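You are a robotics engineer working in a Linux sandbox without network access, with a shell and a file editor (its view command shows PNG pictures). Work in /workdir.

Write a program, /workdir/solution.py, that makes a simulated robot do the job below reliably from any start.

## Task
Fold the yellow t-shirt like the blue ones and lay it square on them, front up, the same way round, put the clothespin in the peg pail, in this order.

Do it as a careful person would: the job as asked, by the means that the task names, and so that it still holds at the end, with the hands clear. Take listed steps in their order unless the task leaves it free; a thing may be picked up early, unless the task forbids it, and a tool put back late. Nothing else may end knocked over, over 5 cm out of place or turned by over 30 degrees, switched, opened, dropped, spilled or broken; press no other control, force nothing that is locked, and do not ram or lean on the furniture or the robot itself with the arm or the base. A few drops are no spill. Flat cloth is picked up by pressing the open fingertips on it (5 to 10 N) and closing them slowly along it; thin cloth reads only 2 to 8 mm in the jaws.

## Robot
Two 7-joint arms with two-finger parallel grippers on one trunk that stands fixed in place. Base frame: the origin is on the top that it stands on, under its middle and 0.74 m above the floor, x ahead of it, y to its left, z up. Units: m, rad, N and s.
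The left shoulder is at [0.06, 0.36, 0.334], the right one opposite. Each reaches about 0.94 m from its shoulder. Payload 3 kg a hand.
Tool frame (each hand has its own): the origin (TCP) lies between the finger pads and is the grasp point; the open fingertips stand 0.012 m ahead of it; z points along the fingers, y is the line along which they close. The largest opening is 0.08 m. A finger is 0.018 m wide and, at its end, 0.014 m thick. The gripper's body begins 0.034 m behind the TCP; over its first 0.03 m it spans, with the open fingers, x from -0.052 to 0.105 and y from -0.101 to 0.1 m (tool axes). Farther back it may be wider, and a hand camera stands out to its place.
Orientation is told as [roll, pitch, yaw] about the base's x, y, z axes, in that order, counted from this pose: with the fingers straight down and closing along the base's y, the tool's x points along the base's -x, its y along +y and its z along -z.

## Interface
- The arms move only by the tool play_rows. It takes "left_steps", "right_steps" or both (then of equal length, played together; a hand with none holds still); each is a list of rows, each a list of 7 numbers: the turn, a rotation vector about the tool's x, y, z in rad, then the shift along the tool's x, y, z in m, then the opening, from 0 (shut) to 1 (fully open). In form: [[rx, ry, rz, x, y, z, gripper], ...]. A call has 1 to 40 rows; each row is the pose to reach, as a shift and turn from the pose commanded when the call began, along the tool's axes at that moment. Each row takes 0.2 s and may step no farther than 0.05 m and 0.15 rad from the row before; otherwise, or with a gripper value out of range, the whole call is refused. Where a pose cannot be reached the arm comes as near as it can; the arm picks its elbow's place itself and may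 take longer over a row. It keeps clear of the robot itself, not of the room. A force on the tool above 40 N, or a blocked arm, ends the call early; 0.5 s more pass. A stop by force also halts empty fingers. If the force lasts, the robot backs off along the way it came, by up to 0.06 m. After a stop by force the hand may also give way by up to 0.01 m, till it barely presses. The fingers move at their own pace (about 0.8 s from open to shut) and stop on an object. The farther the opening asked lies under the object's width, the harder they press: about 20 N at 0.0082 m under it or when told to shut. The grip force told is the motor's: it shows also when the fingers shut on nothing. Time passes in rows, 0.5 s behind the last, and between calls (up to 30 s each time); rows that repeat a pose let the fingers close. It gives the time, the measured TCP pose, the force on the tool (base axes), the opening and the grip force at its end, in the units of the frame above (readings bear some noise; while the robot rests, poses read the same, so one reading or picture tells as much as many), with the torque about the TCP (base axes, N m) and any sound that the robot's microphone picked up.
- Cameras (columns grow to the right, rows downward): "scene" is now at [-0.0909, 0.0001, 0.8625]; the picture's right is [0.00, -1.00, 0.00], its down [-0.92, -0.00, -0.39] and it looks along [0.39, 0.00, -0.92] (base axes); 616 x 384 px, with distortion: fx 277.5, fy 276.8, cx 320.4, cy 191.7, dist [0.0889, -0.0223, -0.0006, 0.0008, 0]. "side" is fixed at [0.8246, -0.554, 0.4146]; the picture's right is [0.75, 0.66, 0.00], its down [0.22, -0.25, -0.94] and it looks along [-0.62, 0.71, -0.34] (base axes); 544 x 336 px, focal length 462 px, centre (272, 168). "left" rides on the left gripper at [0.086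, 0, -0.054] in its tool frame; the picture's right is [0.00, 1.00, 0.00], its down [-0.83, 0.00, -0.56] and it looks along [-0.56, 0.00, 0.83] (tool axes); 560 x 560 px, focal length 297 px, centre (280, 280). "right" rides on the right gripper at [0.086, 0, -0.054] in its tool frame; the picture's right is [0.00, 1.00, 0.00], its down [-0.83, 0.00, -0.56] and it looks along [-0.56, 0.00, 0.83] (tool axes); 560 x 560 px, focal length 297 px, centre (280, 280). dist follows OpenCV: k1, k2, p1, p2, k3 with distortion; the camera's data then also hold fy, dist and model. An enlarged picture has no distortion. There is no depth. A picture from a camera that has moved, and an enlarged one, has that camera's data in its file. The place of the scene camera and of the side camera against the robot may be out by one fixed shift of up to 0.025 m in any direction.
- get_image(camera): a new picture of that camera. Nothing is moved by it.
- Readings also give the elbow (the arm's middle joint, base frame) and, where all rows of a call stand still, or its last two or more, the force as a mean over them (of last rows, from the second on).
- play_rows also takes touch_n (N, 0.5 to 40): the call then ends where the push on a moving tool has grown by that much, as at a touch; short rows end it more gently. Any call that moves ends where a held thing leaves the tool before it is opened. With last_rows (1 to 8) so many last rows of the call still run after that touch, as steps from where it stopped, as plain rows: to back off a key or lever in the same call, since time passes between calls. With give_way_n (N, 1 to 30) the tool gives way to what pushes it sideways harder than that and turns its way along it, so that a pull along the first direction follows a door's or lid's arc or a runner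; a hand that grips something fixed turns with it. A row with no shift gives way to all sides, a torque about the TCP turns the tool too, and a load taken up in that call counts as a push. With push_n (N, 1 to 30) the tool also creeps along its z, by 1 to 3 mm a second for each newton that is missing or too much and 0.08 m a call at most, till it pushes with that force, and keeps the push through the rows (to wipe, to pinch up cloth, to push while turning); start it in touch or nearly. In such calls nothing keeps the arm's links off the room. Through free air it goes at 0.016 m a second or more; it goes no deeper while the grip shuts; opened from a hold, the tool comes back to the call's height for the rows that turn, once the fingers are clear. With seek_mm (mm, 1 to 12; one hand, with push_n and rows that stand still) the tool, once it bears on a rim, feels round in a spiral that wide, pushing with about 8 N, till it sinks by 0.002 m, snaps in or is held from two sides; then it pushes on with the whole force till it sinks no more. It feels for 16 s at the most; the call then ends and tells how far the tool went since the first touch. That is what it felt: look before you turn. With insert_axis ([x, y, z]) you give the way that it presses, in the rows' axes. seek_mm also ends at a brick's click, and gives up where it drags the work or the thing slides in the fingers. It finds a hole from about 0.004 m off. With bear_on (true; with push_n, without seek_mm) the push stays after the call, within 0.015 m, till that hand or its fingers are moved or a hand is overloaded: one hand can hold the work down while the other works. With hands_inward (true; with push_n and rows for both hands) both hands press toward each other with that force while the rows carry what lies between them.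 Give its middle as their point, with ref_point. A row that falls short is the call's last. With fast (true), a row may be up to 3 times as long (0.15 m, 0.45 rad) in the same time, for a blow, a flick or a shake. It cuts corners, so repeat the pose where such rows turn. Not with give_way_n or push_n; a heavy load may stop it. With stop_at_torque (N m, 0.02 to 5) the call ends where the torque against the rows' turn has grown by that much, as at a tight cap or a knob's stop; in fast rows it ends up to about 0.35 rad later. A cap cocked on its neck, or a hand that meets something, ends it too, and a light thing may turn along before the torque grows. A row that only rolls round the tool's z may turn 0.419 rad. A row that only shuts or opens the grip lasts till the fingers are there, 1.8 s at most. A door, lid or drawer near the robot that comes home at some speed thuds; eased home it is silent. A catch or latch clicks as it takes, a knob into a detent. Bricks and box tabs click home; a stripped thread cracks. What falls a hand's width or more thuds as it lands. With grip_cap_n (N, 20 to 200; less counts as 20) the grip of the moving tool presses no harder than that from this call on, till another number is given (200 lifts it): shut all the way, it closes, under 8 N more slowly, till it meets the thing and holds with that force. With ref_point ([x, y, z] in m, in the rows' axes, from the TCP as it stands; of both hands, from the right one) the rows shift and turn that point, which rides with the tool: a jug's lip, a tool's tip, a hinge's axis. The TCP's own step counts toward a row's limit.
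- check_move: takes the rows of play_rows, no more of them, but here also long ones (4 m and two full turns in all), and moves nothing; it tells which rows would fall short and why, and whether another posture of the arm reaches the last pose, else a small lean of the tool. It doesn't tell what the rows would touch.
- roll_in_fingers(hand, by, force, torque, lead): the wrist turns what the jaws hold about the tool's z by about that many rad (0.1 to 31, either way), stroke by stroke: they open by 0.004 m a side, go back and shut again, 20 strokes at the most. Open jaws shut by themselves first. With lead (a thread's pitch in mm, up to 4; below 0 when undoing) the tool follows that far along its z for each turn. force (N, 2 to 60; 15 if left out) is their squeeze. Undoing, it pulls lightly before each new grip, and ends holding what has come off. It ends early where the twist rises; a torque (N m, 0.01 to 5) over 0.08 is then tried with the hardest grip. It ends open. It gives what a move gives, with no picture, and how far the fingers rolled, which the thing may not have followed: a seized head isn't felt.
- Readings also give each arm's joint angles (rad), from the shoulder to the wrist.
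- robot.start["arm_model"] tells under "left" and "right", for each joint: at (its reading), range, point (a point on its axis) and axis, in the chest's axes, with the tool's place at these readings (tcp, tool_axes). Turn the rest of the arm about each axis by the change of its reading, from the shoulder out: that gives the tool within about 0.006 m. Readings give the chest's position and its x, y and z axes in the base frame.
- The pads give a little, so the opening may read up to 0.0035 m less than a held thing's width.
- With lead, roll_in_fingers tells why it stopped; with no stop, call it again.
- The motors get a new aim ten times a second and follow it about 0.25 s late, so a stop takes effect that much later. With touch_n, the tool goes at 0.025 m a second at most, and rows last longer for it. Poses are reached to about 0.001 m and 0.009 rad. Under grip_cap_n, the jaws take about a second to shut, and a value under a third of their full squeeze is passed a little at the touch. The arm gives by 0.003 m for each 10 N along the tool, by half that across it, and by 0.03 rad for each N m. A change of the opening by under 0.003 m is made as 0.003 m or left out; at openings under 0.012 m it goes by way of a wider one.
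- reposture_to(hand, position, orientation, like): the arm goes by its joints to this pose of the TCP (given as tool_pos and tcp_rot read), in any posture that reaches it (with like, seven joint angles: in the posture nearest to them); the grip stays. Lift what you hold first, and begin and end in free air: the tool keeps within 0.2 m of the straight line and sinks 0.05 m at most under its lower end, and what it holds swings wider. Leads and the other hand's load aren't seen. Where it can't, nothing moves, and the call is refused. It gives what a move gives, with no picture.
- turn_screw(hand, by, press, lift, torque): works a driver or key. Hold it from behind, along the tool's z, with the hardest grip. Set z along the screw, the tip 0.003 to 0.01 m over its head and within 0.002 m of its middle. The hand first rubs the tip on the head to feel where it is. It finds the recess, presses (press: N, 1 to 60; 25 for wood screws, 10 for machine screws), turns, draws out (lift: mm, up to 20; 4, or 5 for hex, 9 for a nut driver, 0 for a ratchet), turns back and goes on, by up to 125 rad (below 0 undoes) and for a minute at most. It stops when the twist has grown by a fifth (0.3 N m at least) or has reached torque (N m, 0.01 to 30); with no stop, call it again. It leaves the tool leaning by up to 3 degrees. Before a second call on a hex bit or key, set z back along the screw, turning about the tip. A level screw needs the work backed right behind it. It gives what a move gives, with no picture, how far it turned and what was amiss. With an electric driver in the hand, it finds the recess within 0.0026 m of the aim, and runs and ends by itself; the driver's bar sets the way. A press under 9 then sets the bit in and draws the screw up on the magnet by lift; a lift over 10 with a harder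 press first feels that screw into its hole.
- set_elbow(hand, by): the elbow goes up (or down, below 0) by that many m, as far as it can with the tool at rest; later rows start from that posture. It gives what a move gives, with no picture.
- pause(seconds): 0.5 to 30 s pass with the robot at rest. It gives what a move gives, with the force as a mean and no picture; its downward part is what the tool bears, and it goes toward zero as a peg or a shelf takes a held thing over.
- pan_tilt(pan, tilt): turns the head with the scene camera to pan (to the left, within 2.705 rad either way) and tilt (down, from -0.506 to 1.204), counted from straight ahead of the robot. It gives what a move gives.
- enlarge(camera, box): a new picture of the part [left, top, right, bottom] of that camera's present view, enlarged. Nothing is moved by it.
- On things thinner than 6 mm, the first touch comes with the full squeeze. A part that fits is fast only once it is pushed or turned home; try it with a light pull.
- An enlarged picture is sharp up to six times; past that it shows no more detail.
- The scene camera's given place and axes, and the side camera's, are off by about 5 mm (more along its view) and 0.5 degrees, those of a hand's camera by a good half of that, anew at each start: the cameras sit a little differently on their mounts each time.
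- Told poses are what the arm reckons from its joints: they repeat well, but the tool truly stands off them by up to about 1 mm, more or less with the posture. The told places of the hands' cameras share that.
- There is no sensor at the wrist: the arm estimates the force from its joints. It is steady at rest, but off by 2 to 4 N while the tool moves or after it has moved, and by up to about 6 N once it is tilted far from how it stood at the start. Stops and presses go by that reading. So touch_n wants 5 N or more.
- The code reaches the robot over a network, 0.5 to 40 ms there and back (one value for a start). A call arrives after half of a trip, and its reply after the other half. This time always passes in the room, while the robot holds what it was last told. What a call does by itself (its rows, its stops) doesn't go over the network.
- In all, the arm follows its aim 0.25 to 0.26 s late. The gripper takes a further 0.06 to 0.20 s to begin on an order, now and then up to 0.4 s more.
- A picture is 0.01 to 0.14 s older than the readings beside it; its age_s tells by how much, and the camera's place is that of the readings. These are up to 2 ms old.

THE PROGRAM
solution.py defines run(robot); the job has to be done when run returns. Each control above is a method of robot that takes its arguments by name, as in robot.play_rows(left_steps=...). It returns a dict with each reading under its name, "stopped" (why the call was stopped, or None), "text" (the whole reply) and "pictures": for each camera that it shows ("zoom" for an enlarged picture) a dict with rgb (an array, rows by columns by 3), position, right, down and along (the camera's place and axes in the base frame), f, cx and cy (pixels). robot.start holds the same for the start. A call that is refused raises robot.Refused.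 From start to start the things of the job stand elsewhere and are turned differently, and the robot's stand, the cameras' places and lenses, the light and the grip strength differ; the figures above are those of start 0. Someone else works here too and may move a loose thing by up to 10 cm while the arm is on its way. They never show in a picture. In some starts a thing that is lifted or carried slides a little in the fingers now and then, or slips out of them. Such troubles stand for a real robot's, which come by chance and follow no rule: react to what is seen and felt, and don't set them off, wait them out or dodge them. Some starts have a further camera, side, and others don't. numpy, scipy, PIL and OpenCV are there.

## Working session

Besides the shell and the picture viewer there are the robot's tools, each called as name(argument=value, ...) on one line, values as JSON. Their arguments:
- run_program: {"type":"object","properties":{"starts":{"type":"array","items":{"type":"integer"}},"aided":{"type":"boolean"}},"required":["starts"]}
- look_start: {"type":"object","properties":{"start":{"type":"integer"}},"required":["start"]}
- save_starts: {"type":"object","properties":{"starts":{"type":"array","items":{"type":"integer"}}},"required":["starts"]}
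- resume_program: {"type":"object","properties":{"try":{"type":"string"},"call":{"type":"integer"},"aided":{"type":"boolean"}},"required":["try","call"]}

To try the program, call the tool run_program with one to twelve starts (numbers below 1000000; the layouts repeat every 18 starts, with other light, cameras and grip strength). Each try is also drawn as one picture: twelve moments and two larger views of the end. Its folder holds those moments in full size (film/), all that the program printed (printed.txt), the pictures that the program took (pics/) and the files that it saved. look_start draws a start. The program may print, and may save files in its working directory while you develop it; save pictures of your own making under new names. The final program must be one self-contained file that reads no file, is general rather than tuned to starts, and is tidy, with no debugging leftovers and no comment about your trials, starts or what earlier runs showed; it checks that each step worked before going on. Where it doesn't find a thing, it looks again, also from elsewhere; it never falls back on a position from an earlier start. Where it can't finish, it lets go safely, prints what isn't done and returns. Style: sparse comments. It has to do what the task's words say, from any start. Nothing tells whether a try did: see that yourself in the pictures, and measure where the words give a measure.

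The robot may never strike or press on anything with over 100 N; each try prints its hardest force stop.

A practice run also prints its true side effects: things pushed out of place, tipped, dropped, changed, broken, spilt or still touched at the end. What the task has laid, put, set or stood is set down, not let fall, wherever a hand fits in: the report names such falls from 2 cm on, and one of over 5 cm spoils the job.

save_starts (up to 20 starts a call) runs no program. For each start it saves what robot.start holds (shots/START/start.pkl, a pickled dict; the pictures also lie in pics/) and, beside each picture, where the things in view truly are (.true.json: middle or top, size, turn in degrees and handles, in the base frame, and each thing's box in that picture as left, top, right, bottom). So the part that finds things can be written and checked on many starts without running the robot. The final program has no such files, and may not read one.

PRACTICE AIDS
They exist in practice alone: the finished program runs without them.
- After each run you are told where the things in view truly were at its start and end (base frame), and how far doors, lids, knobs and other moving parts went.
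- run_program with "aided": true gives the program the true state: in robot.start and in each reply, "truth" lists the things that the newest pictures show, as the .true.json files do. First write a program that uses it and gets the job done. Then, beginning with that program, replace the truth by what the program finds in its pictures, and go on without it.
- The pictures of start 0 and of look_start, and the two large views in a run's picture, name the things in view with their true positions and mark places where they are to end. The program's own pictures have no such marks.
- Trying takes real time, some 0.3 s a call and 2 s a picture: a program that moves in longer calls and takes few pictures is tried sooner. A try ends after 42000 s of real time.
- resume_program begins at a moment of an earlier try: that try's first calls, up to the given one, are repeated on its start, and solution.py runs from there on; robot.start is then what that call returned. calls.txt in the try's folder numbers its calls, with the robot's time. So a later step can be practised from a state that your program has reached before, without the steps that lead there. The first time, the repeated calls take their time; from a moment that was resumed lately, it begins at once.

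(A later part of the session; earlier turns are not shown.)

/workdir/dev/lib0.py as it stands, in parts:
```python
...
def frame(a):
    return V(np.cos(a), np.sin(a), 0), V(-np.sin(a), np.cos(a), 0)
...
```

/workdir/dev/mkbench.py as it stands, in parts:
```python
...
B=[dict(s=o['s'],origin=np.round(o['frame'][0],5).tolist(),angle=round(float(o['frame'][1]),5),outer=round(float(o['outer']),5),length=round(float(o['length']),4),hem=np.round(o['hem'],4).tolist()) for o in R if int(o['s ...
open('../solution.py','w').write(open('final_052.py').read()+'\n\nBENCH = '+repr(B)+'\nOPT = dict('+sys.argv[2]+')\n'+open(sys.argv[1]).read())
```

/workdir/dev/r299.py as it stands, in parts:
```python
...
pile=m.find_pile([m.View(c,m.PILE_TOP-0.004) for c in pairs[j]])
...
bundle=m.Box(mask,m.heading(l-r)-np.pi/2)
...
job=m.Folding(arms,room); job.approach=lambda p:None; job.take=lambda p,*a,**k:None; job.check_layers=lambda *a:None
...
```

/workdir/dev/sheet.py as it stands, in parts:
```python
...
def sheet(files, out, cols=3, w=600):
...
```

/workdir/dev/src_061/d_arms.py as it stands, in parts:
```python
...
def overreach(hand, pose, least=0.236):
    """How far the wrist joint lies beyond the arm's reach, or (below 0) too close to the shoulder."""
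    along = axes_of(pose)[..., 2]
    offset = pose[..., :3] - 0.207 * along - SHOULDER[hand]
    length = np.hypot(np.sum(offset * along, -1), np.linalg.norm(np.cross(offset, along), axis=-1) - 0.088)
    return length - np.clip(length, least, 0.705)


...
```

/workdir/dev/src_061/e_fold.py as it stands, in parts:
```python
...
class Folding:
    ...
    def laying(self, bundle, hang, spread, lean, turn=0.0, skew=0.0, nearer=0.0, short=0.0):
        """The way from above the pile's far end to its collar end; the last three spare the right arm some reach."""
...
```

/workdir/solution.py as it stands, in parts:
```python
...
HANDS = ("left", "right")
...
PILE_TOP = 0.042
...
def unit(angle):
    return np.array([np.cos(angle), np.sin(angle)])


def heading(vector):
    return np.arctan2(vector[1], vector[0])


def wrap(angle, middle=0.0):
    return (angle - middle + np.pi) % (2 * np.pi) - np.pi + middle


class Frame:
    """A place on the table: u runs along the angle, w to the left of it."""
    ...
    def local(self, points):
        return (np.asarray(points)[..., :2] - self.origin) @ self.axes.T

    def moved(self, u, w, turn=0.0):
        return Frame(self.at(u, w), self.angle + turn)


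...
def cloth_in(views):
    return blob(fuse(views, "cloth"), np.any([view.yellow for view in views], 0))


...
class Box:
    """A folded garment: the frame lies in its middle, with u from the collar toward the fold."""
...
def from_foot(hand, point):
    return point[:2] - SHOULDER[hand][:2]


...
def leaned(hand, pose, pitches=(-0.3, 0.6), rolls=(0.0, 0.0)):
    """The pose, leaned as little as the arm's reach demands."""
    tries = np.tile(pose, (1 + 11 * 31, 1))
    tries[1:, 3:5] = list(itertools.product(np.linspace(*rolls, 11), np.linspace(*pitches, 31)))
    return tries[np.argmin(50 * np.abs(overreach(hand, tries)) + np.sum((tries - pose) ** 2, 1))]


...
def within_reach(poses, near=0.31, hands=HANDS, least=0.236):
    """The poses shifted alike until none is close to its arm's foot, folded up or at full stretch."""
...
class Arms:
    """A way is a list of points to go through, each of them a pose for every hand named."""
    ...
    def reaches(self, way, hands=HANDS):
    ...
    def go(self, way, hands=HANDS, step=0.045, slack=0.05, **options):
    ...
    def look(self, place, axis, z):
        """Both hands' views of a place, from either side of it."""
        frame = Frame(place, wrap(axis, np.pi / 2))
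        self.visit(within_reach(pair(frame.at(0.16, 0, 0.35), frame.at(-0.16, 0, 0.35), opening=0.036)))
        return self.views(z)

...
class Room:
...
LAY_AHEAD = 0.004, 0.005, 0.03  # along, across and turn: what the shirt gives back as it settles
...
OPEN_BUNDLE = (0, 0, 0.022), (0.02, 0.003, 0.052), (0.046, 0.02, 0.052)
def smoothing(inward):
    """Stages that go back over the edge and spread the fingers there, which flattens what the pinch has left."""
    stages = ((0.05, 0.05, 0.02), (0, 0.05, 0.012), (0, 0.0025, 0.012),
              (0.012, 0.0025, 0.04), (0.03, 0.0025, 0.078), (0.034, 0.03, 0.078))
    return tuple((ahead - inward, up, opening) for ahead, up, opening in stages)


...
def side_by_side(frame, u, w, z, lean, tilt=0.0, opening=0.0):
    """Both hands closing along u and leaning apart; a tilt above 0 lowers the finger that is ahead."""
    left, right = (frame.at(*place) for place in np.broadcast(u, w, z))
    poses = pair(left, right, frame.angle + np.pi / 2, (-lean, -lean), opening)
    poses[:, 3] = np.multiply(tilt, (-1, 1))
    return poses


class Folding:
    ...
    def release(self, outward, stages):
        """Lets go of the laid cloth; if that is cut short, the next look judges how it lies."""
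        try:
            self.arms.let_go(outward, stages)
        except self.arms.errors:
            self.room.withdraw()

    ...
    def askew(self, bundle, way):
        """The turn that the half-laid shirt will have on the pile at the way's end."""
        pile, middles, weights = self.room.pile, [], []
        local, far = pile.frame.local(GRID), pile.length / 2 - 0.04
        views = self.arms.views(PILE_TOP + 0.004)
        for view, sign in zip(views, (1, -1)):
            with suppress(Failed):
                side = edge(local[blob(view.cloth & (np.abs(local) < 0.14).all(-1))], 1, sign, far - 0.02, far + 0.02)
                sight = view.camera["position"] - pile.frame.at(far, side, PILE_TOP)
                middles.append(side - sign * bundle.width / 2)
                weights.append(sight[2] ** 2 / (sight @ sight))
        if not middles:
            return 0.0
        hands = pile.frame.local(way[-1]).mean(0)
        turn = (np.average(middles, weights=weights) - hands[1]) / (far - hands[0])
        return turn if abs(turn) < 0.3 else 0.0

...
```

View /workdir/pics/sheet.png

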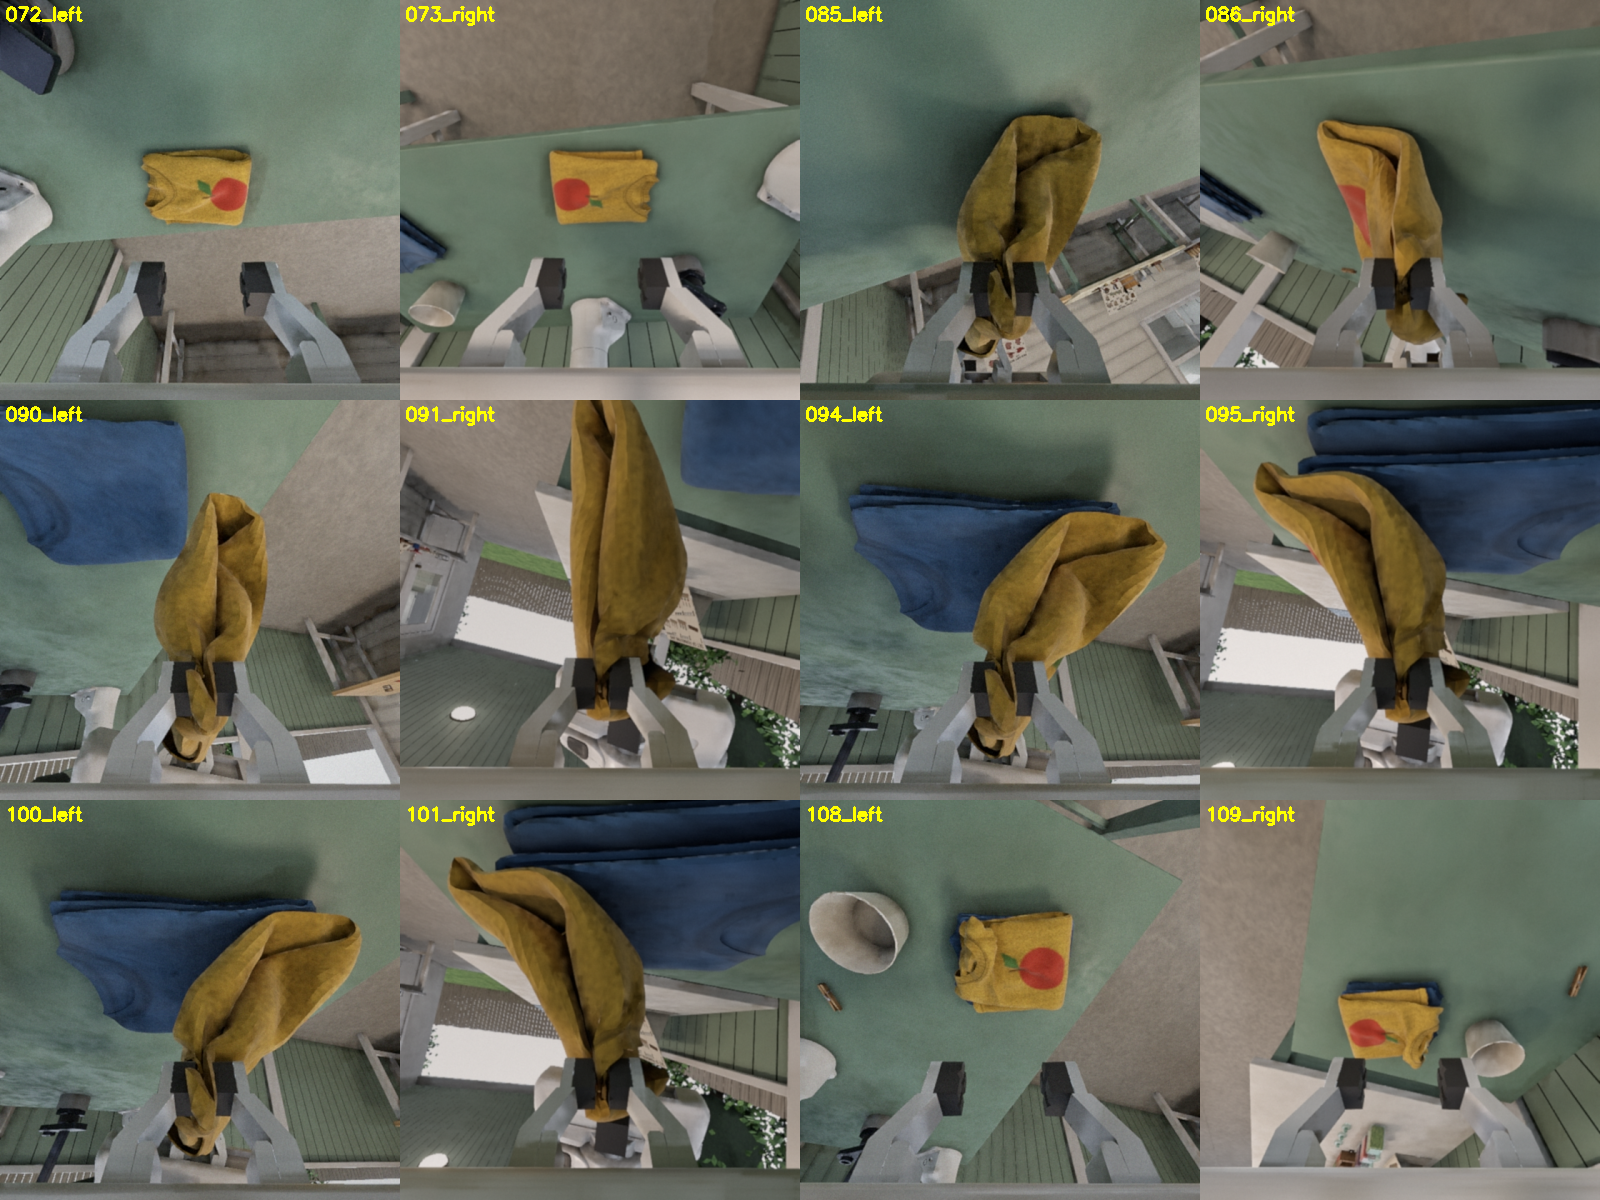

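```bash
cd /workdir/dev; cat >> r299.py <<'E'
print('pile',pile.frame.origin.tolist(),pile.frame.angle,pile.length,pile.width,'bundle',bundle.length,bundle.width,'held',held)
for turn in (-0.1,0,0.1,0.2,0.3):
    print('turn',turn,[(sk,[int(round(1000*v)) for v in m.overreach('right',job.laying(bundle,*held,turn,sk,0.004,0)[1:,1])]) for sk in (0.1,0.2,0.3,0.4,0.5,0.6)])
E
python r299.py 061 299 6 | tail -6; sed -n 70,80p ../runs/061_start299/calls.txt; grep -n "laying\|way_down" src/*.py; cat final.py
```

```text
pile [0.6838711717489766, 0.39757340435963257] 5.869015729945994 0.2152999130217585 0.1888470687028993 bundle 0.21489993229559967 0.17690617993190155 held (np.float64(0.16573689511817125), 0.078, 0.34)
turn -0.1 [(0.1, [0, 0, 0, 0, 0]), (0.2, [0, 0, 0, 0, 0]), (0.3, [0, 0, 0, 0, 0]), (0.4, [0, 0, 0, 0, 0]), (0.5, [0, 0, 0, 0, 0]), (0.6, [0, 0, 0, 0, 0])]
turn 0 [(0.1, [15, 10, 2, 0, 1]), (0.2, [0, 2, 1, 0, 1]), (0.3, [0, 0, 0, 0, 1]), (0.4, [0, 0, 0, 0, 1]), (0.5, [0, 0, 0, 0, 1]), (0.6, [0, 0, 0, 0, 1])]
turn 0.1 [(0.1, [34, 25, 11, 3, 3]), (0.2, [19, 17, 10, 3, 3]), (0.3, [3, 9, 9, 3, 3]), (0.4, [0, 0, 9, 3, 3]), (0.5, [0, 0, 8, 3, 3]), (0.6, [0, 0, 6, 3, 3])]
turn 0.2 [(0.1, [52, 40, 21, 8, 6]), (0.2, [38, 33, 20, 8, 6]), (0.3, [22, 24, 19, 8, 6]), (0.4, [7, 15, 18, 8, 6]), (0.5, [0, 7, 17, 8, 6]), (0.6, [0, 0, 16, 8, 6])]
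turn 0.3 [(0.1, [71, 56, 31, 14, 11]), (0.2, [56, 48, 30, 14, 11]), (0.3, [42, 39, 29, 14, 11]), (0.4, [26, 32, 28, 14, 11]), (0.5, [11, 23, 28, 14, 11]), (0.6, [0, 15, 27, 14, 11])]
70 143.5 s play_rows
71 143.6 s check_move
72 145.0 s play_rows
73 145.0 s get_image
74 145.2 s get_image
75 147.3 s play_rows
76 150.6 s play_rows
77 150.6 s get_image
78 150.8 s get_image
79 152.6 s check_move
80 156.2 s play_rows
src/e_fold.py:185:    def laying(self, bundle, hang, spread, lean, turn=0.0, skew=0.0, nearer=0.0, short=0.0):
src/e_fold.py:245:            return way + swing(way[-1], within_reach(self.laying(bundle, hang, *stance)[0])), stance
src/e_fold.py:248:        far = overreach("right", self.laying(bundle, hang, *STANCES[0])[1:, 1]).max() > 0.011
src/e_fold.py:260:    def way_down(self, bundle, held, turn):
src/e_fold.py:261:        """The plainest way of laying that the arms can follow."""
src/e_fold.py:264:        ways = [self.laying(bundle, *held, turn, *one) for one in tries]
src/e_fold.py:305:            way = self.way_down(bundle, held, turn)
src/z_run.py:22:        return print("not done: folding the shirt, laying it on the pile, putting the clothespin in the pail")
src/z_run.py:24:        return print("not done: laying the shirt on the pile, putting the clothespin in the pail")
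import glob,re
text=''.join(open(p).read() for p in sorted(glob.glob('/workdir/dev/src/[a-xz]_*.py')))
lines=[l for l in text.split('\n') if not re.match(r'\s*(note|trace|snap|show|keep|truth|setup)\(',l)]
out='\n'.join(lines)
open('/workdir/solution.py','w').write(out)
compile(out,'solution.py','exec')
print(len(lines),'lines')
for i,l in enumerate(lines,1):
    if len(l)>120: print(i,len(l),l.strip()[:60])
```

```bash
cd /workdir/dev; cat > probe_uneven.py <<'E'


import types


def uneven(self, bundle, hang, spread, lean, turn=0.0, skew=0.0, nearer=0.0, short=0.0):
    pile = self.room.pile.frame.moved(*LAY_AHEAD)
    pile = Frame(pile.origin - nearer * unit(heading(from_foot("right", pile.origin))), pile.angle)
    w, way = np.array([spread, -spread]), []
    hang = hang + w * np.sin(turn)
    for out, up in ((1, 1.25), (1, 1), (0.79, 0.87), (0.42, 0.55), (0.1, 0.22), (0, 0)):
        slant = skew * max(0.0, (out - 0.3) / 0.7)
        drop = hang * np.cos(slant) + (bundle.width / 2 + w) * np.sin(slant)
        u = bundle.length / 2 - hang + short * (1 - out) + out * drop * np.cos(slant)
        z = PILE_TOP + 0.014 + np.maximum(up * drop, 0.014)
        poses = side_by_side(pile, u, w * np.cos(turn) - out * drop * np.sin(slant), z, lean)
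        poses[:, 5] += (1 - out) * turn - slant
        way.append([leaned(hand, pose, (-0.85, -lean), (-0.5, 0.5)) for hand, pose in zip(HANDS, poses)])
    return np.array(way)


def setting(arms):
    room = Room(arms)
    room.pile = types.SimpleNamespace(frame=Frame(np.array(PILE[:2]), PILE[2]), length=PILE[3], width=PILE[4])
    return Folding(arms, room), types.SimpleNamespace(length=BUNDLE[0], width=BUNDLE[1])


def run(robot):
    arms = Arms(robot)
    arms.opening = dict.fromkeys(HANDS, 0.0)
    job, bundle = setting(arms)
    for name, *args in TRIES:
        way = (uneven if name == "uneven" else Folding.laying)(job, bundle, *HELD, *args)
        way = [within_reach(way[0], 0), *way[1:]]
        if not arms.reaches(way):
            print(name, args, "not reached")
            continue
        arms.go(way[:4], step=0.025)
        print(name, args, "err %.1f" % np.degrees(job.askew(bundle, way)), [arms.state[h + "_opening"] for h in HANDS])
        arms.go(way[2::-1], step=0.03)
    arms.go(way[:4], step=0.025)
    arms.go(way[4:], step=0.025)
    job.release(-job.room.pile.frame.axes[0], OPEN_BUNDLE + smoothing(0.022))
    pile = job.room.pile
    views = arms.look(pile.frame.origin, pile.frame.angle + np.pi / 2, PILE_TOP + 0.012)
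    laid = Box(cloth_in(views), pile.frame.angle)
    print(pile.frame.local(laid.frame.origin), np.degrees(wrap(laid.frame.angle - pile.frame.angle)), laid.length, laid.width)
E
cat > mkuneven.py <<'E'
import sys
src=open('final_061.py').read().replace("        if not middles:","        print('   mid',(1000*np.array(middles)).round())\n        if not middles:").replace("return turn if abs(turn) < 0.3 else 0.0","return turn")
out=src+open('probe_uneven.py').read()+'\n'+sys.argv[1].replace(';','\n')+'\n'
open('../solution.py','w').write(out)
E
python mkuneven.py "PILE=(0.68387,0.39757,5.869016,0.2153,0.18885);BUNDLE=(0.2149,0.1769);HELD=(0.165737,0.078,0.34);TRIES=[('rot',0,0.2,0.004,0),('rot',0.1,0.3,0.012,0),('uneven',0.1,0.2,0.004,0),('rot',0,0.2,0.004,0),('uneven',0.2,0.1,0.004,0),('uneven',0.2,0.2,0.004,0),('uneven',0.1,0.1,0.004,0),('uneven',-0.1,0.3,0.004,0),('uneven',0.1,0.2,0.004,0)]"
cd ..; python - <<'E'
import solution as m, types, numpy as np
job,b=m.setting(None)
for turn in (-0.1,0,0.1,0.2,0.3):
    print('turn',turn,[(sk,[int(round(1000*v)) for v in m.overreach('right',m.uneven(job,b,*m.HELD,turn,sk,0.004,0)[1:,1])]) for sk in (0,0.1,0.2,0.3)])
E
```

```text
turn -0.1 [(0, [30, 17, 2, 0, 0]), (0.1, [14, 9, 0, 0, 0]), (0.2, [0, 0, 0, 0, 0]), (0.3, [0, 0, 0, 0, 0])]
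turn 0 [(0, [30, 18, 4, 0, 1]), (0.1, [15, 10, 2, 0, 1]), (0.2, [0, 2, 1, 0, 1]), (0.3, [0, 0, 0, 0, 1])]
turn 0.1 [(0, [31, 20, 6, 2, 3]), (0.1, [17, 12, 5, 2, 3]), (0.2, [3, 4, 4, 2, 3]), (0.3, [0, 0, 3, 2, 3])]
turn 0.2 [(0, [33, 22, 9, 5, 6]), (0.1, [19, 14, 8, 5, 6]), (0.2, [6, 7, 7, 5, 6]), (0.3, [0, 0, 6, 5, 6])]
turn 0.3 [(0, [36, 25, 13, 10, 11]), (0.1, [22, 18, 12, 10, 11]), (0.2, [10, 12, 11, 10, 11]), (0.3, [0, 4, 10, 10, 11])]
```

resume_program(try="061_start299", call=78)

```text
start 299: the program ran to its end; ended at 212 s after 49 calls; force stops 1, the hardest at 40 N; side effects: none; picture: runs/062_start299/film.png
truly, at the start (base frame, m): small yellow t-shirt middle [0.317, 0.119, 0.002], its own corners (two of the hem, then the upper outer ends) [[0.393, -0.156, 0.002], [0.602, 0.103, 0.002], [0.387, 0.387, 0.003], [0.07, -0.006, 0.003]], the middle of its top edge [0.16, 0.246, 0.002], 100% lying open; clothespin middle [0.28, 0.48, 0.005], turned 73.0 degrees; peg pail middle [0.493, 0.562, 0.043], turned 46.0 degrees; small folded blue t-shirt middle [0.683, 0.401, 0.031], turned 67.0 degrees; small folded blue t-shirt middle [0.672, 0.401, 0.01], turned 64.0 degrees
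truly, at the end (base frame, m): small yellow t-shirt middle [0.688, 0.399, 0.057], its own corners (two of the hem, then the upper outer ends) [[0.589, 0.412, 0.043], [0.608, 0.441, 0.049], [0.695, 0.389, 0.051], [0.691, 0.467, 0.059]], the middle of its top edge [0.603, 0.429, 0.05], 23% lying open; clothespin middle [0.28, 0.48, 0.005], turned 73.0 degrees; peg pail middle [0.493, 0.562, 0.043], turned 46.0 degrees; small folded blue t-shirt middle [0.683, 0.401, 0.031], turned 67.0 degrees; small folded blue t-shirt middle [0.672, 0.401, 0.01], turned 64.0 degrees
   mid [-15. -16.]
rot [0, 0.2, 0.004, 0] err -6.9 [0.004, 0.0068]
   mid [-12. -12.]
rot [0.1, 0.3, 0.012, 0] err -1.8 [0.004, 0.0068]
   mid [-4. -3.]
uneven [0.1, 0.2, 0.004, 0] err -1.5 [0.004, 0.0068]
   mid [-16. -18.]
rot [0, 0.2, 0.004, 0] err -7.7 [0.004, 0.0068]
uneven [0.2, 0.1, 0.004, 0] not reached
   mid [6. 7.]
uneven [0.2, 0.2, 0.004, 0] err 3.3 [0.004, 0.0068]
   mid [-5. -4.]
uneven [0.1, 0.1, 0.004, 0] err -1.9 [0.004, 0.0068]
   mid [-26. -31.]
uneven [-0.1, 0.3, 0.004, 0] err -12.9 [0.004, 0.0064]
   mid [-4. -3.]
uneven [0.1, 0.2, 0.004, 0] err -1.6 [0.004, 0.0064]
[-0.00403716  0.00306917] 4.415498128370078 0.21284534893853368 0.1818843638581708
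```

```bash
cd /workdir/dev; cp final_061.py ../solution.py; cat verify.py | head -40; python verify.py 062 299 2>&1 | tail -3; python endcheck.py 062
```

```text
from moved import *
import re,sys,cam as C
run=sys.argv[1]; rows=[]
def rect(c,f,z,R=0.145,N=420):
    s=np.linspace(-R,R,N); P=f.origin+s[:,None,None]*f.axes[0]+s[None,:,None]*f.axes[1]
    im=cv2.remap(c['rgb'],project(c,np.dstack([P,np.full(P.shape[:2],z)])),None,cv2.INTER_CUBIC)[...,::-1].copy()
    im=np.clip(255*(im/255.)**0.7,0,255).astype(np.uint8)
    k=lambda v:int(round((v+R)/(2*R)*(N-1)))
    cv2.rectangle(im,(k(-0.0945),k(-0.1145)),(k(0.0945),k(0.1145)),(0,0,255),1); return im
for s in sys.argv[2:]:
    d=f'../runs/{run}_start{s}'; b=C.truth(int(s)%18).get('pile')
    f=Frame(b['centre'],np.radians(b['yaw']-90))
    P=[p[:-4] for p in sorted(glob.glob(d+'/pics/*.png')) if '000_' not in p]
    k=next(i for i,p in enumerate(P) if 'scene' in p and int(p.split('/')[-1][:3])>50)
    laid=[load(p) for p in P[k-2:k]]
    box=Box(cloth_in([View(c,0.054) for c in laid]),f.angle); off=f.local(box.frame.origin)
    print(s,'size diff %+.3f %+.3f'%(box.length-0.229,box.width-0.189),'edges collar %+.3f fold %+.3f sides %+.3f %+.3f'%(box.length/2-off[0]-0.1145,box.length/2+off[0]-0.1145,box.width/2+off[1]-0.0945,box.width/2-off[1]-0.0945),'turn %+.1f'%np.degrees(wrap(box.frame.angle-f.angle)),'out %.3f'%(np.abs(f.local(GRID[box.mask]))-[0.1145,0.0945]).max())
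    im=np.hstack([rect(c,f,0.056,N=300) for c in laid]); cv2.putText(im,s,(5,22),0,0.8,(0,255,255),2); rows.append(im)
rows+=[rows[0]*0]*(-len(rows)%3)
cv2.imwrite('../pics/sheet.png',np.vstack([np.hstack(rows[i:i+3]) for i in range(0,len(rows),3)]))
  File "/workdir/dev/verify.py", line 14, in <module>
    k=next(i for i,p in enumerate(P) if 'scene' in p and int(p.split('/')[-1][:3])>50)
StopIteration
062_start299 StopIteration()
```

View /workdir/pics/sheet.png

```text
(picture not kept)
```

```bash
cd /workdir/dev; sed -i "s/k=next(i for i,p in enumerate(P) if 'scene' in p and int(p.split('\/')\[-1\]\[:3\])>50)/k=next((i for i,p in enumerate(P) if 'scene' in p and int(p.split('\/')[-1][:3])>50),len(P))/" verify.py; python verify.py 062 299 2>&1 | tail -3; python - <<'E'
import cv2
im=cv2.imread('../pics/sheet.png')[:, :600]; cv2.imwrite('../pics/end062.png',cv2.resize(im,None,fx=1.5,fy=1.5))
E
```

```text
299 size diff -0.016 -0.007 edges collar -0.006 fold -0.010 sides -0.003 -0.004 turn +3.7 out 0.008
```

View /workdir/pics/end062.png

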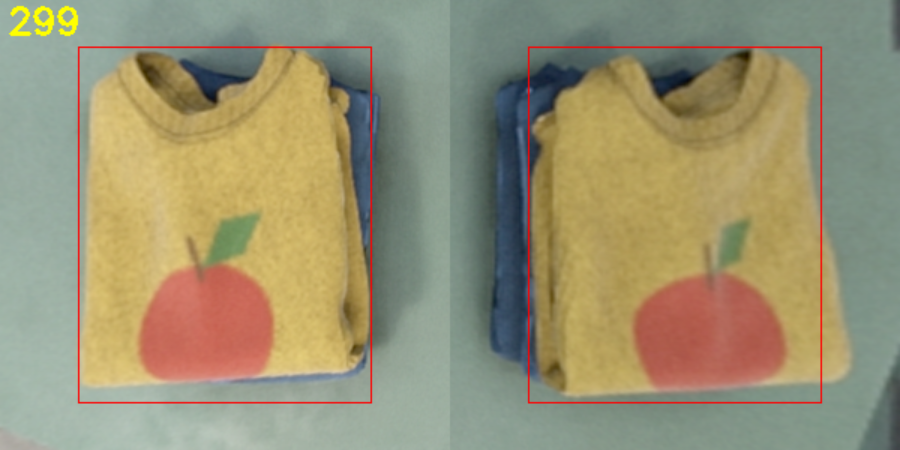

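```bash
cd /workdir/dev; python - <<'E'
s=open('probe_uneven.py').read()
s=s.replace("""        arms.go(way[2::-1], step=0.03)
    arms.go(way[:4], step=0.025)
""","""        if (name, *args) != TRIES[-1]:
            arms.go(way[2::-1], step=0.03)
""")
open('probe_uneven.py','w').write(s)
E
python mkuneven.py "PILE=(0.68387,0.39757,5.869016,0.2153,0.18885);BUNDLE=(0.2149,0.1769);HELD=(0.165737,0.078,0.34);TRIES=[('rot',0,0.2,0.004,0),('rot',0.1,0.3,0.012,0)]"
```

```text
(no output)
```

resume_program(try="061_start299", call=78)

```text
start 299: the program ran to its end; ended at 175 s after 16 calls; force stops 0; side effects: none; picture: runs/063_start299/film.png
truly, at the start (base frame, m): small yellow t-shirt middle [0.317, 0.119, 0.002], its own corners (two of the hem, then the upper outer ends) [[0.393, -0.156, 0.002], [0.602, 0.103, 0.002], [0.387, 0.387, 0.003], [0.07, -0.006, 0.003]], the middle of its top edge [0.16, 0.246, 0.002], 100% lying open; clothespin middle [0.28, 0.48, 0.005], turned 73.0 degrees; peg pail middle [0.493, 0.562, 0.043], turned 46.0 degrees; small folded blue t-shirt middle [0.683, 0.401, 0.031], turned 67.0 degrees; small folded blue t-shirt middle [0.672, 0.401, 0.01], turned 64.0 degrees
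truly, at the end (base frame, m): small yellow t-shirt middle [0.679, 0.392, 0.057], its own corners (two of the hem, then the upper outer ends) [[0.585, 0.398, 0.043], [0.605, 0.433, 0.049], [0.68, 0.385, 0.05], [0.68, 0.462, 0.06]], the middle of its top edge [0.6, 0.431, 0.049], 23% lying open; clothespin middle [0.28, 0.48, 0.005], turned 73.0 degrees; peg pail middle [0.493, 0.562, 0.043], turned 46.0 degrees; small folded blue t-shirt middle [0.683, 0.401, 0.031], turned 67.0 degrees; small folded blue t-shirt middle [0.672, 0.401, 0.01], turned 64.0 degrees
   mid [-16. -16.]
rot [0, 0.2, 0.004, 0] err -7.1 [0.004, 0.0068]
   mid [-13. -14.]
rot [0.1, 0.3, 0.012, 0] err -2.3 [0.004, 0.0068]
[-0.00698356 -0.00582896] 2.046667897733595 0.21058074649557668 0.18439392970835972
```

```bash
cd /workdir/dev; cp final_061.py ../solution.py; sed -n 150,300p ../solution.py; sed -n 183,215p src/e_fold.py; sed -n 258,320p src/e_fold.py
```

```text
def border(points, axis, sign, low, high):
    """The outermost points to one side, one for each slice from low to high along the other axis."""
    found = []
    for start in np.arange(low, high, 2 * CELL):
        part = points[np.abs(points[:, 1 - axis] - start - CELL) < CELL]
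        if len(part):
            found.append(part[np.argmax(sign * part[:, axis])])
    if len(found) < 2:
        raise Failed("the cloth's edge is not where it should be")
    return np.array(found)


def edge(points, axis, sign, low, high):
    return np.median(border(points, axis, sign, low, high)[:, axis])


def slope(line, axis):
    """A robust slope of a border along the given axis against the other one."""
    half = len(line) // 2
    step = line[half:2 * half] - line[:half]
    return np.median(step[:, axis] / step[:, 1 - axis])


class Shirt:
    """The flat shirt. Its frame lies at the back of the neck, with u toward the hem."""

    def __init__(self, mask):
        points = GRID[mask]
        if area(mask) < 0.08:
            raise Failed("the yellow shirt is not in view")
        middle, sample = points.mean(0), points[::23]

        def symmetry(angle):
            frame = Frame(middle, angle)
            return lookup(mask, frame.origin + frame.local(sample) * [1, -1] @ frame.axes).mean()

        frame = Frame(middle, max(np.radians(np.arange(0, 180, 1.0)), key=symmetry))
        local = frame.local(points)
        if local[np.abs(local[:, 1]) > 0.85 * np.abs(local[:, 1]).max(), 0].mean() > 0:
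            frame = frame.moved(0, 0, np.pi)
        for _ in range(2):
            local = frame.local(points)
            hem = edge(local, 0, 1, -0.1, 0.1)
            sides = [border(local, 1, sign, hem - 0.22, hem - 0.02) for sign in (1, -1)]
            turn = (slope(sides[0], 1) + slope(sides[1], 1) - 2 * slope(border(local, 0, 1, -0.13, 0.13), 0)) / 4
            left, right = (np.median(side[:, 1]) for side in sides)
            frame = frame.moved(edge(local, 0, -1, -0.02, 0.02), (left + right) / 2, turn)
        self.frame, self.points = frame, frame.local(points)
        self.length = edge(self.points, 0, 1, -0.1, 0.1)
        self.half = (left - right) / 2
        self.span = np.abs(self.points[:, 1]).max()


def lookup(image, points):
    index = np.round((points[..., :2] - GRID[0, 0]) / CELL).astype(int)
    return image[np.clip(index[..., 0], 0, image.shape[0] - 1), np.clip(index[..., 1], 0, image.shape[1] - 1)]


class Box:
    """A folded garment: the frame lies in its middle, with u from the collar toward the fold."""

    def __init__(self, mask, angle):
        points = GRID[mask]
        frame = Frame(points.mean(0), angle)
        for _ in range(3):
            local = frame.local(points)
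            sides = [border(local, 1, sign, -0.08, 0.08) for sign in (1, -1)]
            far = border(local, 0, 1, -0.065, 0.065)
            left, right = (np.median(side[:, 1]) for side in sides)
            near = np.percentile(border(local, 0, -1, -0.08, 0.08)[:, 0], 25)
            turn = (slope(sides[0], 1) + slope(sides[1], 1) - slope(far, 0)) / 3
            self.length, self.width = np.median(far[:, 0]) - near, left - right
            frame = frame.moved(near + self.length / 2, (left + right) / 2, turn)
        self.frame, self.mask, self.points = frame, mask, frame.local(points)
        self.corners = np.array([frame.at(u * self.length, w * self.width)[:2]
                                 for u in (-0.5, 0.5) for w in (-0.5, 0.5)])


def find_pile(views):
    mask = fuse(views, "blue")
    mask = blob(mask, inset(mask, 0.04))
    if not 0.025 < area(mask) < 0.08:
        raise Failed("the blue pile is not in view")
    _, (a, b), degrees = cv2.minAreaRect(GRID[mask].astype(np.float32))
    box = Box(mask, np.radians(degrees if a > b else degrees + 90))
    # The collar's seams make its end the less even one.
    local, lines = box.frame.local(GRID), np.zeros(2)
    for view in views:
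        relief = np.abs(ndimage.gaussian_laplace(view.light, 2.0))
        zones = [inset(view.blue, 0.014) & (np.abs(local[..., 1]) < 0.06) & (np.abs(local[..., 0] - end * 0.07) < 0.03)
                 for end in (-1, 1)]
        if min(zone.sum() for zone in zones) > 300:
            lines += [relief[zone].mean() for zone in zones]
    return Box(mask, box.frame.angle + (np.pi if lines[1] > lines[0] else 0))


def find_table(mask, about):
    """A frame on the table's front edge, which is the longest straight border ahead; u points away from the wall."""
    rim, bins = GRID[mask & ~inset(mask, 1.5 * CELL)], np.arange(0.25, 1.0, 0.006)
    angles = about + np.radians(np.arange(-45, 45, 0.5))
    counts = np.array([np.histogram(rim @ unit(angle), bins)[0] for angle in angles])
    turn, index = np.unravel_index(np.argmax(counts), counts.shape)
    return Frame((bins[index] + 0.003) * unit(angles[turn]), angles[turn])


def disc_mean(mask, inner, outer):
    span = np.arange(-int(outer / CELL), int(outer / CELL) + 1) * CELL
    radius = np.hypot(*np.meshgrid(span, span))
    kernel = ((radius >= inner) & (radius <= outer)).astype(np.float32)
    return cv2.filter2D(mask.astype(np.float32), -1, kernel / kernel.sum())


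def find_pail(cameras, allowed):
    """A pale ring of the rim's size with table around it, where no picture shows anything else."""
    score, elsewise = np.zeros((2, *GRID.shape[:2]), np.float32)
    for view in (View(camera, PAIL_TOP) for camera in cameras):
        known = (view.table | view.yellow | view.blue) & ~view.pale
        inside = disc_mean(view.pale, PAIL_RADIUS - 0.012, PAIL_RADIUS - 0.002)
        inside -= 2 * disc_mean(known & view.table, 0, PAIL_RADIUS - 0.002)
        around = disc_mean(known, PAIL_RADIUS + 0.002, PAIL_RADIUS + 0.012)
        score += (inside > 0.4) * (around > 0.35) * np.maximum(inside + around - 1, 0) ** 2 / view.camera["position"][2]
        elsewise = np.maximum(elsewise, disc_mean(known, 0, 0.025))
    score *= allowed & (elsewise < 0.6) & (FROM_ROBOT > 0.04)
    best = np.unravel_index(np.argmax(score), score.shape)
    return GRID[best] if score[best] > 0.15 else None


def pin_in_pail(camera, pail):
    return area(View(camera, 0.01).cloth & (distance_from(pail) < 0.045)) > 0.00015


def find_pins(camera, allowed):
    """Wooden things of the clothespin's size with table around them: how ill each fits, and a frame along it."""
    view = View(camera, 0.007)
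    labels, count = ndimage.label(ndimage.binary_closing(view.wood | view.cloth, iterations=2))
    sizes, found = np.bincount(labels.ravel(), minlength=count + 1) * CELL ** 2, []
    for label in np.flatnonzero((sizes > 0.0004) & (sizes < 0.002)):
        mask = labels == label
        middle, sides, degrees = cv2.minAreaRect(GRID[mask].astype(np.float32))
        ring = ndimage.binary_dilation(mask, iterations=7) & ~ndimage.binary_dilation(mask, iterations=3)
        misfit = abs(max(sides) - PIN_LENGTH) / 0.016 + max(0.0, min(sides) - 0.016) / 0.014
        hemmed = 1 - view.table[ring].mean()
        if misfit < 1.2 and hemmed < 0.45 and allowed[mask].all():
            angle = np.radians(degrees if sides[0] > sides[1] else degrees + 90)
            found.append((misfit + 3 * hemmed, Frame(middle, angle)))
    return found


def best_of(rated):
        self.bundle = frame.moved(ends[1] + self.length / 4, 0)

    def laying(self, bundle, hang, spread, lean, turn=0.0, skew=0.0, nearer=0.0, short=0.0):
        """The way from above the pile's far end to its collar end; the last three spare the right arm some reach."""
        back = bundle.length / 2 - hang
        pile = self.room.pile.frame.moved(*LAY_AHEAD).moved(back, 0, turn).moved(-back, 0)
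        pile = Frame(pile.origin - nearer * unit(heading(from_foot("right", pile.origin))), pile.angle)
        w, way = np.array([spread, -spread]), []
        for out, up in ((1, 1.25), (1, 1), (0.79, 0.87), (0.42, 0.55), (0.1, 0.22), (0, 0)):
            slant = skew * max(0.0, (out - 0.3) / 0.7)
            drop = hang * np.cos(slant) + (bundle.width / 2 + w) * np.sin(slant)
            u = back + short * (1 - out) + out * drop * np.cos(slant)
            z = PILE_TOP + 0.014 + np.maximum(up * drop, 0.014)
            poses = side_by_side(pile, u, w - out * drop * np.sin(slant), z, lean)
            poses[:, 5] -= slant
            way.append([leaned(hand, pose, (-0.85, -lean), (-0.5, 0.5)) for hand, pose in zip(HANDS, poses)])
        return np.array(way)

    def find_bundle(self):
        views = self.arms.look(self.bundle.origin, self.bundle.angle + np.pi / 2, 0.01)
        bundle, pile = Box(cloth_in(views), self.bundle.angle), self.room.pile
        self.bundle = bundle.frame
        show("bundle", self, bundle.mask, views, bundle.frame)
        snap(self, "folded")
        note("bundle", length=bundle.length, width=bundle.width, red=max(area(view.red & bundle.mask) for view in views) * 1e4)
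        if abs(bundle.length - pile.length) > 0.05 or abs(bundle.width - pile.width) > 0.04:
            raise Failed("the folded shirt isn't of the blue ones' size")
        return bundle

    def check_layers(self, frame, outer, spread, lean):
        """Looks under the peeled-up end, and puts it back if the lower layers aren't lifted with it."""
        arms, local, behind = self.arms, frame.local(GRID), 0.0
        for view, sign in zip(arms.views(0.004), (1, -1)):
        return hang, *stance

    def way_down(self, bundle, held, turn):
        """The plainest way of laying that the arms can follow."""
        tries = sorted(itertools.product((0, 0.1, 0.2, 0.3), (0, 0.004, 0.008, 0.012, 0.016), (0, 0.008, 0.016)),
                       key=lambda one: one[0] + np.hypot(22 * one[1], 15 * one[2]))
        ways = [self.laying(bundle, *held, turn, *one) for one in tries]
        beyond = np.array([overreach("right", way[1:, 1]).max() for way in ways])
        note("lay", first=tries[np.flatnonzero(beyond < beyond.min() + 0.003)[0]], beyond=beyond.min(), turn=turn)
        ways = [way for way, far in zip(ways, beyond) if far < beyond.min() + 0.003][:3]
        return self.first_reached([[within_reach(way[0], 0), *way[1:]]] for way in ways)[0]

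    def askew(self, bundle, way):
        """The turn that the half-laid shirt will have on the pile at the way's end."""
        pile, middles, weights = self.room.pile, [], []
        local, far = pile.frame.local(GRID), pile.length / 2 - 0.04
        views = self.arms.views(PILE_TOP + 0.004)
        for view, sign in zip(views, (1, -1)):
            with suppress(Failed):
                side = edge(local[blob(view.cloth & (np.abs(local) < 0.14).all(-1))], 1, sign, far - 0.02, far + 0.02)
                sight = view.camera["position"] - pile.frame.at(far, side, PILE_TOP)
                middles.append(side - sign * bundle.width / 2)
                weights.append(sight[2] ** 2 / (sight @ sight))
        if not middles:
            return 0.0
        hands = pile.frame.local(way[-1]).mean(0)
        turn = (np.average(middles, weights=weights) - hands[1]) / (far - hands[0])
        show("landed", self, pile.mask, views, pile.frame)
        note("landed", middles=np.array(middles), weights=np.array(weights), hands=hands, turn=np.degrees(turn))
        return turn if abs(turn) < 0.3 else 0.0

    def lay_on_pile(self):
        """Lays the folded shirt on the pile, the fold first."""
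        arms, room = self.arms, self.room
        views = arms.look(room.pile.frame.origin, room.pile.frame.angle + np.pi / 2, PILE_TOP)
        if area(cloth_in(views) & room.pile.mask) > 0.6 * area(room.pile.mask):
            return  # set down there when a move was cut short
        room.pile = room.seek(find_pile, PILE_TOP - 0.004, [view.camera for view in views])
        arms.home()
        bundle = self.find_bundle()
        held = self.lift_bundle(bundle)
        snap(self, "above pile")
        views = arms.views(PILE_TOP - 0.004)
        if stray_area(room.pile.mask, views, "blue") > 0.00035:
            room.pile = find_pile(views)
        turn = 0.0
        for tries_left in (2, 1, 0):
            way = self.way_down(bundle, held, turn)
            arms.go(way[:4], step=0.025)
            error = self.askew(bundle, way)
            if abs(error) < 0.03 + 0.01 * (2 - tries_left) or not tries_left:
                break
            arms.go(way[2::-1], step=0.03)
            turn -= 0.8 * error
        arms.go(way[4:], step=0.025)
        snap(self, "on pile")
        self.release(-room.pile.frame.axes[0], OPEN_BUNDLE + smoothing(0.022))
        snap(self, "after")
        truth(self, "after")

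    def check_pile(self):
        """Notes whether the shirt lies front up with its corners over the pile's."""
        pile = self.room.pile
```

```bash
cd /workdir/dev; sed -n 100,150p ../solution.py; cat mock.py | head -60
```

```text
def blob(mask, weight=None):
    """The connected part of the mask that holds the most weight, with its holes filled."""
    labels, count = ndimage.label(ndimage.binary_opening(mask))
    if not count:
        return np.zeros_like(mask)
    totals = np.bincount(labels.ravel(), (mask if weight is None else weight).ravel())
    return ndimage.binary_fill_holes(labels == 1 + np.argmax(totals[1:]))


def fuse(views, colour):
    """Where the views on average put a colour; cells that a view can't judge don't count."""
    votes, known = np.zeros((2, *GRID.shape[:2]), np.float32)
    for view in views:
        judged = getattr(view, colour) | view.blue | view.table
        votes += cv2.GaussianBlur(getattr(view, colour).astype(np.float32), (0, 0), 2.5)
        known += cv2.GaussianBlur(judged.astype(np.float32), (0, 0), 2.5)
    anywhere = np.any([getattr(view, colour) for view in views], 0)
    return anywhere & (votes > 0.5 * known)


def cloth_in(views):
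    return blob(fuse(views, "cloth"), np.any([view.yellow for view in views], 0))


def area(mask):
    return mask.sum() * CELL ** 2


def inset(mask, distance):
    return ndimage.distance_transform_edt(mask) * CELL > distance


def clearance(mask):
    return (ndimage.distance_transform_edt(~mask) - ndimage.distance_transform_edt(mask)) * CELL


def distance_from(point):
    return np.linalg.norm(GRID - point[:2], axis=-1)


def stray_area(mask, views, colour):
    """How much the views show of the colour well outside the mask, and of the table well inside it."""
    outside, stray = clearance(mask), 0.0
    for view in views:
        wrong = getattr(view, colour) & (outside > 0.014) & (outside < 0.1) | view.table & (outside < -0.014)
        close = view.past_fingers & (distance_from(view.camera["position"]) < 0.25)
        stray += area(ndimage.binary_opening(wrong & close))
    return stray

import sys, os, io, contextlib, numpy as np, cv2
import cam as C
from scipy.spatial.transform import Rotation as Rot
src=open('/workdir/solution.py').read(); M={}; exec(compile(src,'solution.py','exec'),M)
globals().update({k:v for k,v in M.items() if not k.startswith('__')})
M['pin_in_pail']=lambda *a:True; M['keep']=lambda *a:None; M['snap']=lambda *a:None; M['show']=lambda *a:None; M['trace']=lambda *a:None
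SHAPE=[(0,0),(-.012,.062),(.03,.155),(.088,.252),(.175,.207),(.16,.166),(.435,.1665)]
def stretch(hand,pose):
    along = axes_of(pose)[:, 2]; offset = pose[:3] - 0.207 * along - SHOULDER[hand]
    return np.hypot(offset @ along, np.linalg.norm(np.cross(offset, along)) - 0.088)
class Mock:
    mock=1
    def check_move(s,**k):
        assert all(len(v)<=40 for v in k.values()); return dict(text='every row is in reach')
    def reposture_to(s,hand,position,orientation,like):
        s.st=dict(s.st,**{hand+'_tool_pos':position,hand+'_tcp_rot':orientation}); return s.st
    class Refused(Exception): pass
    def __init__(s,i):
        s.start=C.start(i); s.t=C.truth(i); s.st={k:v for k,v in s.start.items() if k!='pictures'}; s.time=0
        c=np.array(s.t['shirt']['own_corners']); n=np.array(s.t['shirt']['neck']); f=Frame(n,heading((c[0]+c[1])/2-n))
        s.cloth=[f.at(u,w,0.003) for u,w in SHAPE]+[f.at(u,-w,0.003) for u,w in SHAPE[::-1]]
        s.pile=Frame(s.t['pile']['centre'],np.radians(s.t['pile']['yaw']-90))
        v=View(s.start['pictures']['scene'],0); s.B=s.t['shirt']['neck'][1]>0.1
        s.worst={h:[9,0] for h in HANDS}; s.stage=''; s.log=[]; s.head=s.start['pictures']['scene']
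    def cam(s,name):
        if name=='scene': c=dict(s.head)
        else:
            R=axes_of(np.r_[0,0,0,s.st[name+'_tcp_rot']]); p=np.array(s.st[name+'_tool_pos'])
            c=dict(position=p+R@[0.086,0,-0.054],right=R@[0,1,0],down=R@[-0.829,0,-0.559],along=R@[-0.559,0,0.829],f=297,cx=280,cy=280,rgb=np.zeros((560,560,3)))
        im=np.zeros(c['rgb'].shape,np.uint8); im[:]=(170,160,150)
        def poly(P,col):
            P=np.array(P,float); P=np.vstack([np.linspace(a,b,30) for a,b in zip(P,np.roll(P,-1,0))])
            d=P-c['position']; dep=np.maximum(d@c['along'],0.02)
            px=project(c,P) if c.get('dist') is not None else np.stack([280+297*(d@c['right'])/dep,280+297*(d@c['down'])/dep],-1)-0.5
            px=px[~((px[:,0]==-9)&(px[:,1]==-9))]
            if len(px)>2: cv2.fillPoly(im,[np.round(px*16).astype(np.int32)],col,cv2.LINE_AA,4)
        T=Frame((0,0),np.radians(-46)) if s.B else Frame((0,0),0)
        poly([T.at(u,w) for u,w in ([(-.35,-.5),(.41,-.5),(.41,1),(-.35,1)] if s.B else [(-.09,-.72),(.665,-.72),(.665,.58),(-.09,.58)])],(105,130,112))
        poly([s.pile.at(a*.11,b*.087,0.04) for a,b in [(1,1),(1,-1),(-1,-1),(-1,1)]],(75,105,145))
        poly([s.pile.at(-.075+.015*np.cos(a),.04*np.sin(a),0.04) for a in np.arange(0,6.28,.5)],(45,65,90))
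        pc=s.t['pail']['centre']
        for z in np.linspace(0,.085,9): poly([[pc[0]+(.045+z*.176)*np.cos(a),pc[1]+(.045+z*.176)*np.sin(a),z] for a in np.arange(0,6.28,.3)],(180,175,168))
        pf=Frame(s.t['pin']['centre'],np.radians(s.t['pin']['yaw']))
        poly([pf.at(a*.036,b*.006,0.008) for a,b in [(1,1),(1,-1),(-1,-1),(-1,1)]],(170,125,85))
        poly(s.cloth,(200,160,65)); c['rgb']=im; return c
    def get_image(s,camera): return dict(s.st,pictures={camera:s.cam(camera)})
    def play_rows(s,left_steps=None,right_steps=None,**kw):
        st=dict(s.st); seq={}
        for h,rows in (('left',left_steps),('right',right_steps)):
            p0=np.array(st[h+'_tool_pos']); R0=axes_of(np.r_[0,0,0,st[h+'_tcp_rot']])
            if not rows: seq[h]=[np.r_[p0,st[h+'_tcp_rot'],0]]*40; continue
            assert len(rows)<=40; n=len(rows); pp,RR=p0,R0; seq[h]=[]
            for r in rows:
                p=p0+R0@r[3:6]; R=R0@Rot.from_rotvec(r[:3]).as_matrix()
                assert np.linalg.norm(p-pp)<=0.05 and Rot.from_matrix(RR.T@R).magnitude()<=0.15,(h,np.linalg.norm(p-pp),Rot.from_matrix(RR.T@R).magnitude())
                pp,RR=p,R; e=Rot.from_matrix(R@np.diag([-1.,1,-1])).as_euler('xyz'); P=np.r_[p,e,r[6]]; seq[h].append(P)
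                d=stretch(h,P); rad=np.linalg.norm(from_foot(h,P)); rel=np.degrees(pose_at(h,p,e[2])[5]-heading(from_foot(h,P)))*(1 if h=='right' else -1)
                if d<0.225 or d>0.712 or rel<-110 or rel>200: s.log.append((s.stage,h,round(d,3),round(rad,3),round(rel),P[:6].round(2).tolist()))
            st[h+'_tool_pos']=list(p); st[h+'_tcp_rot']=list(e); st[h+'_opening']=max(0.011,r[6]*0.08)
        for a,b in list(zip(seq['left'],seq['right']))[:n]:
```

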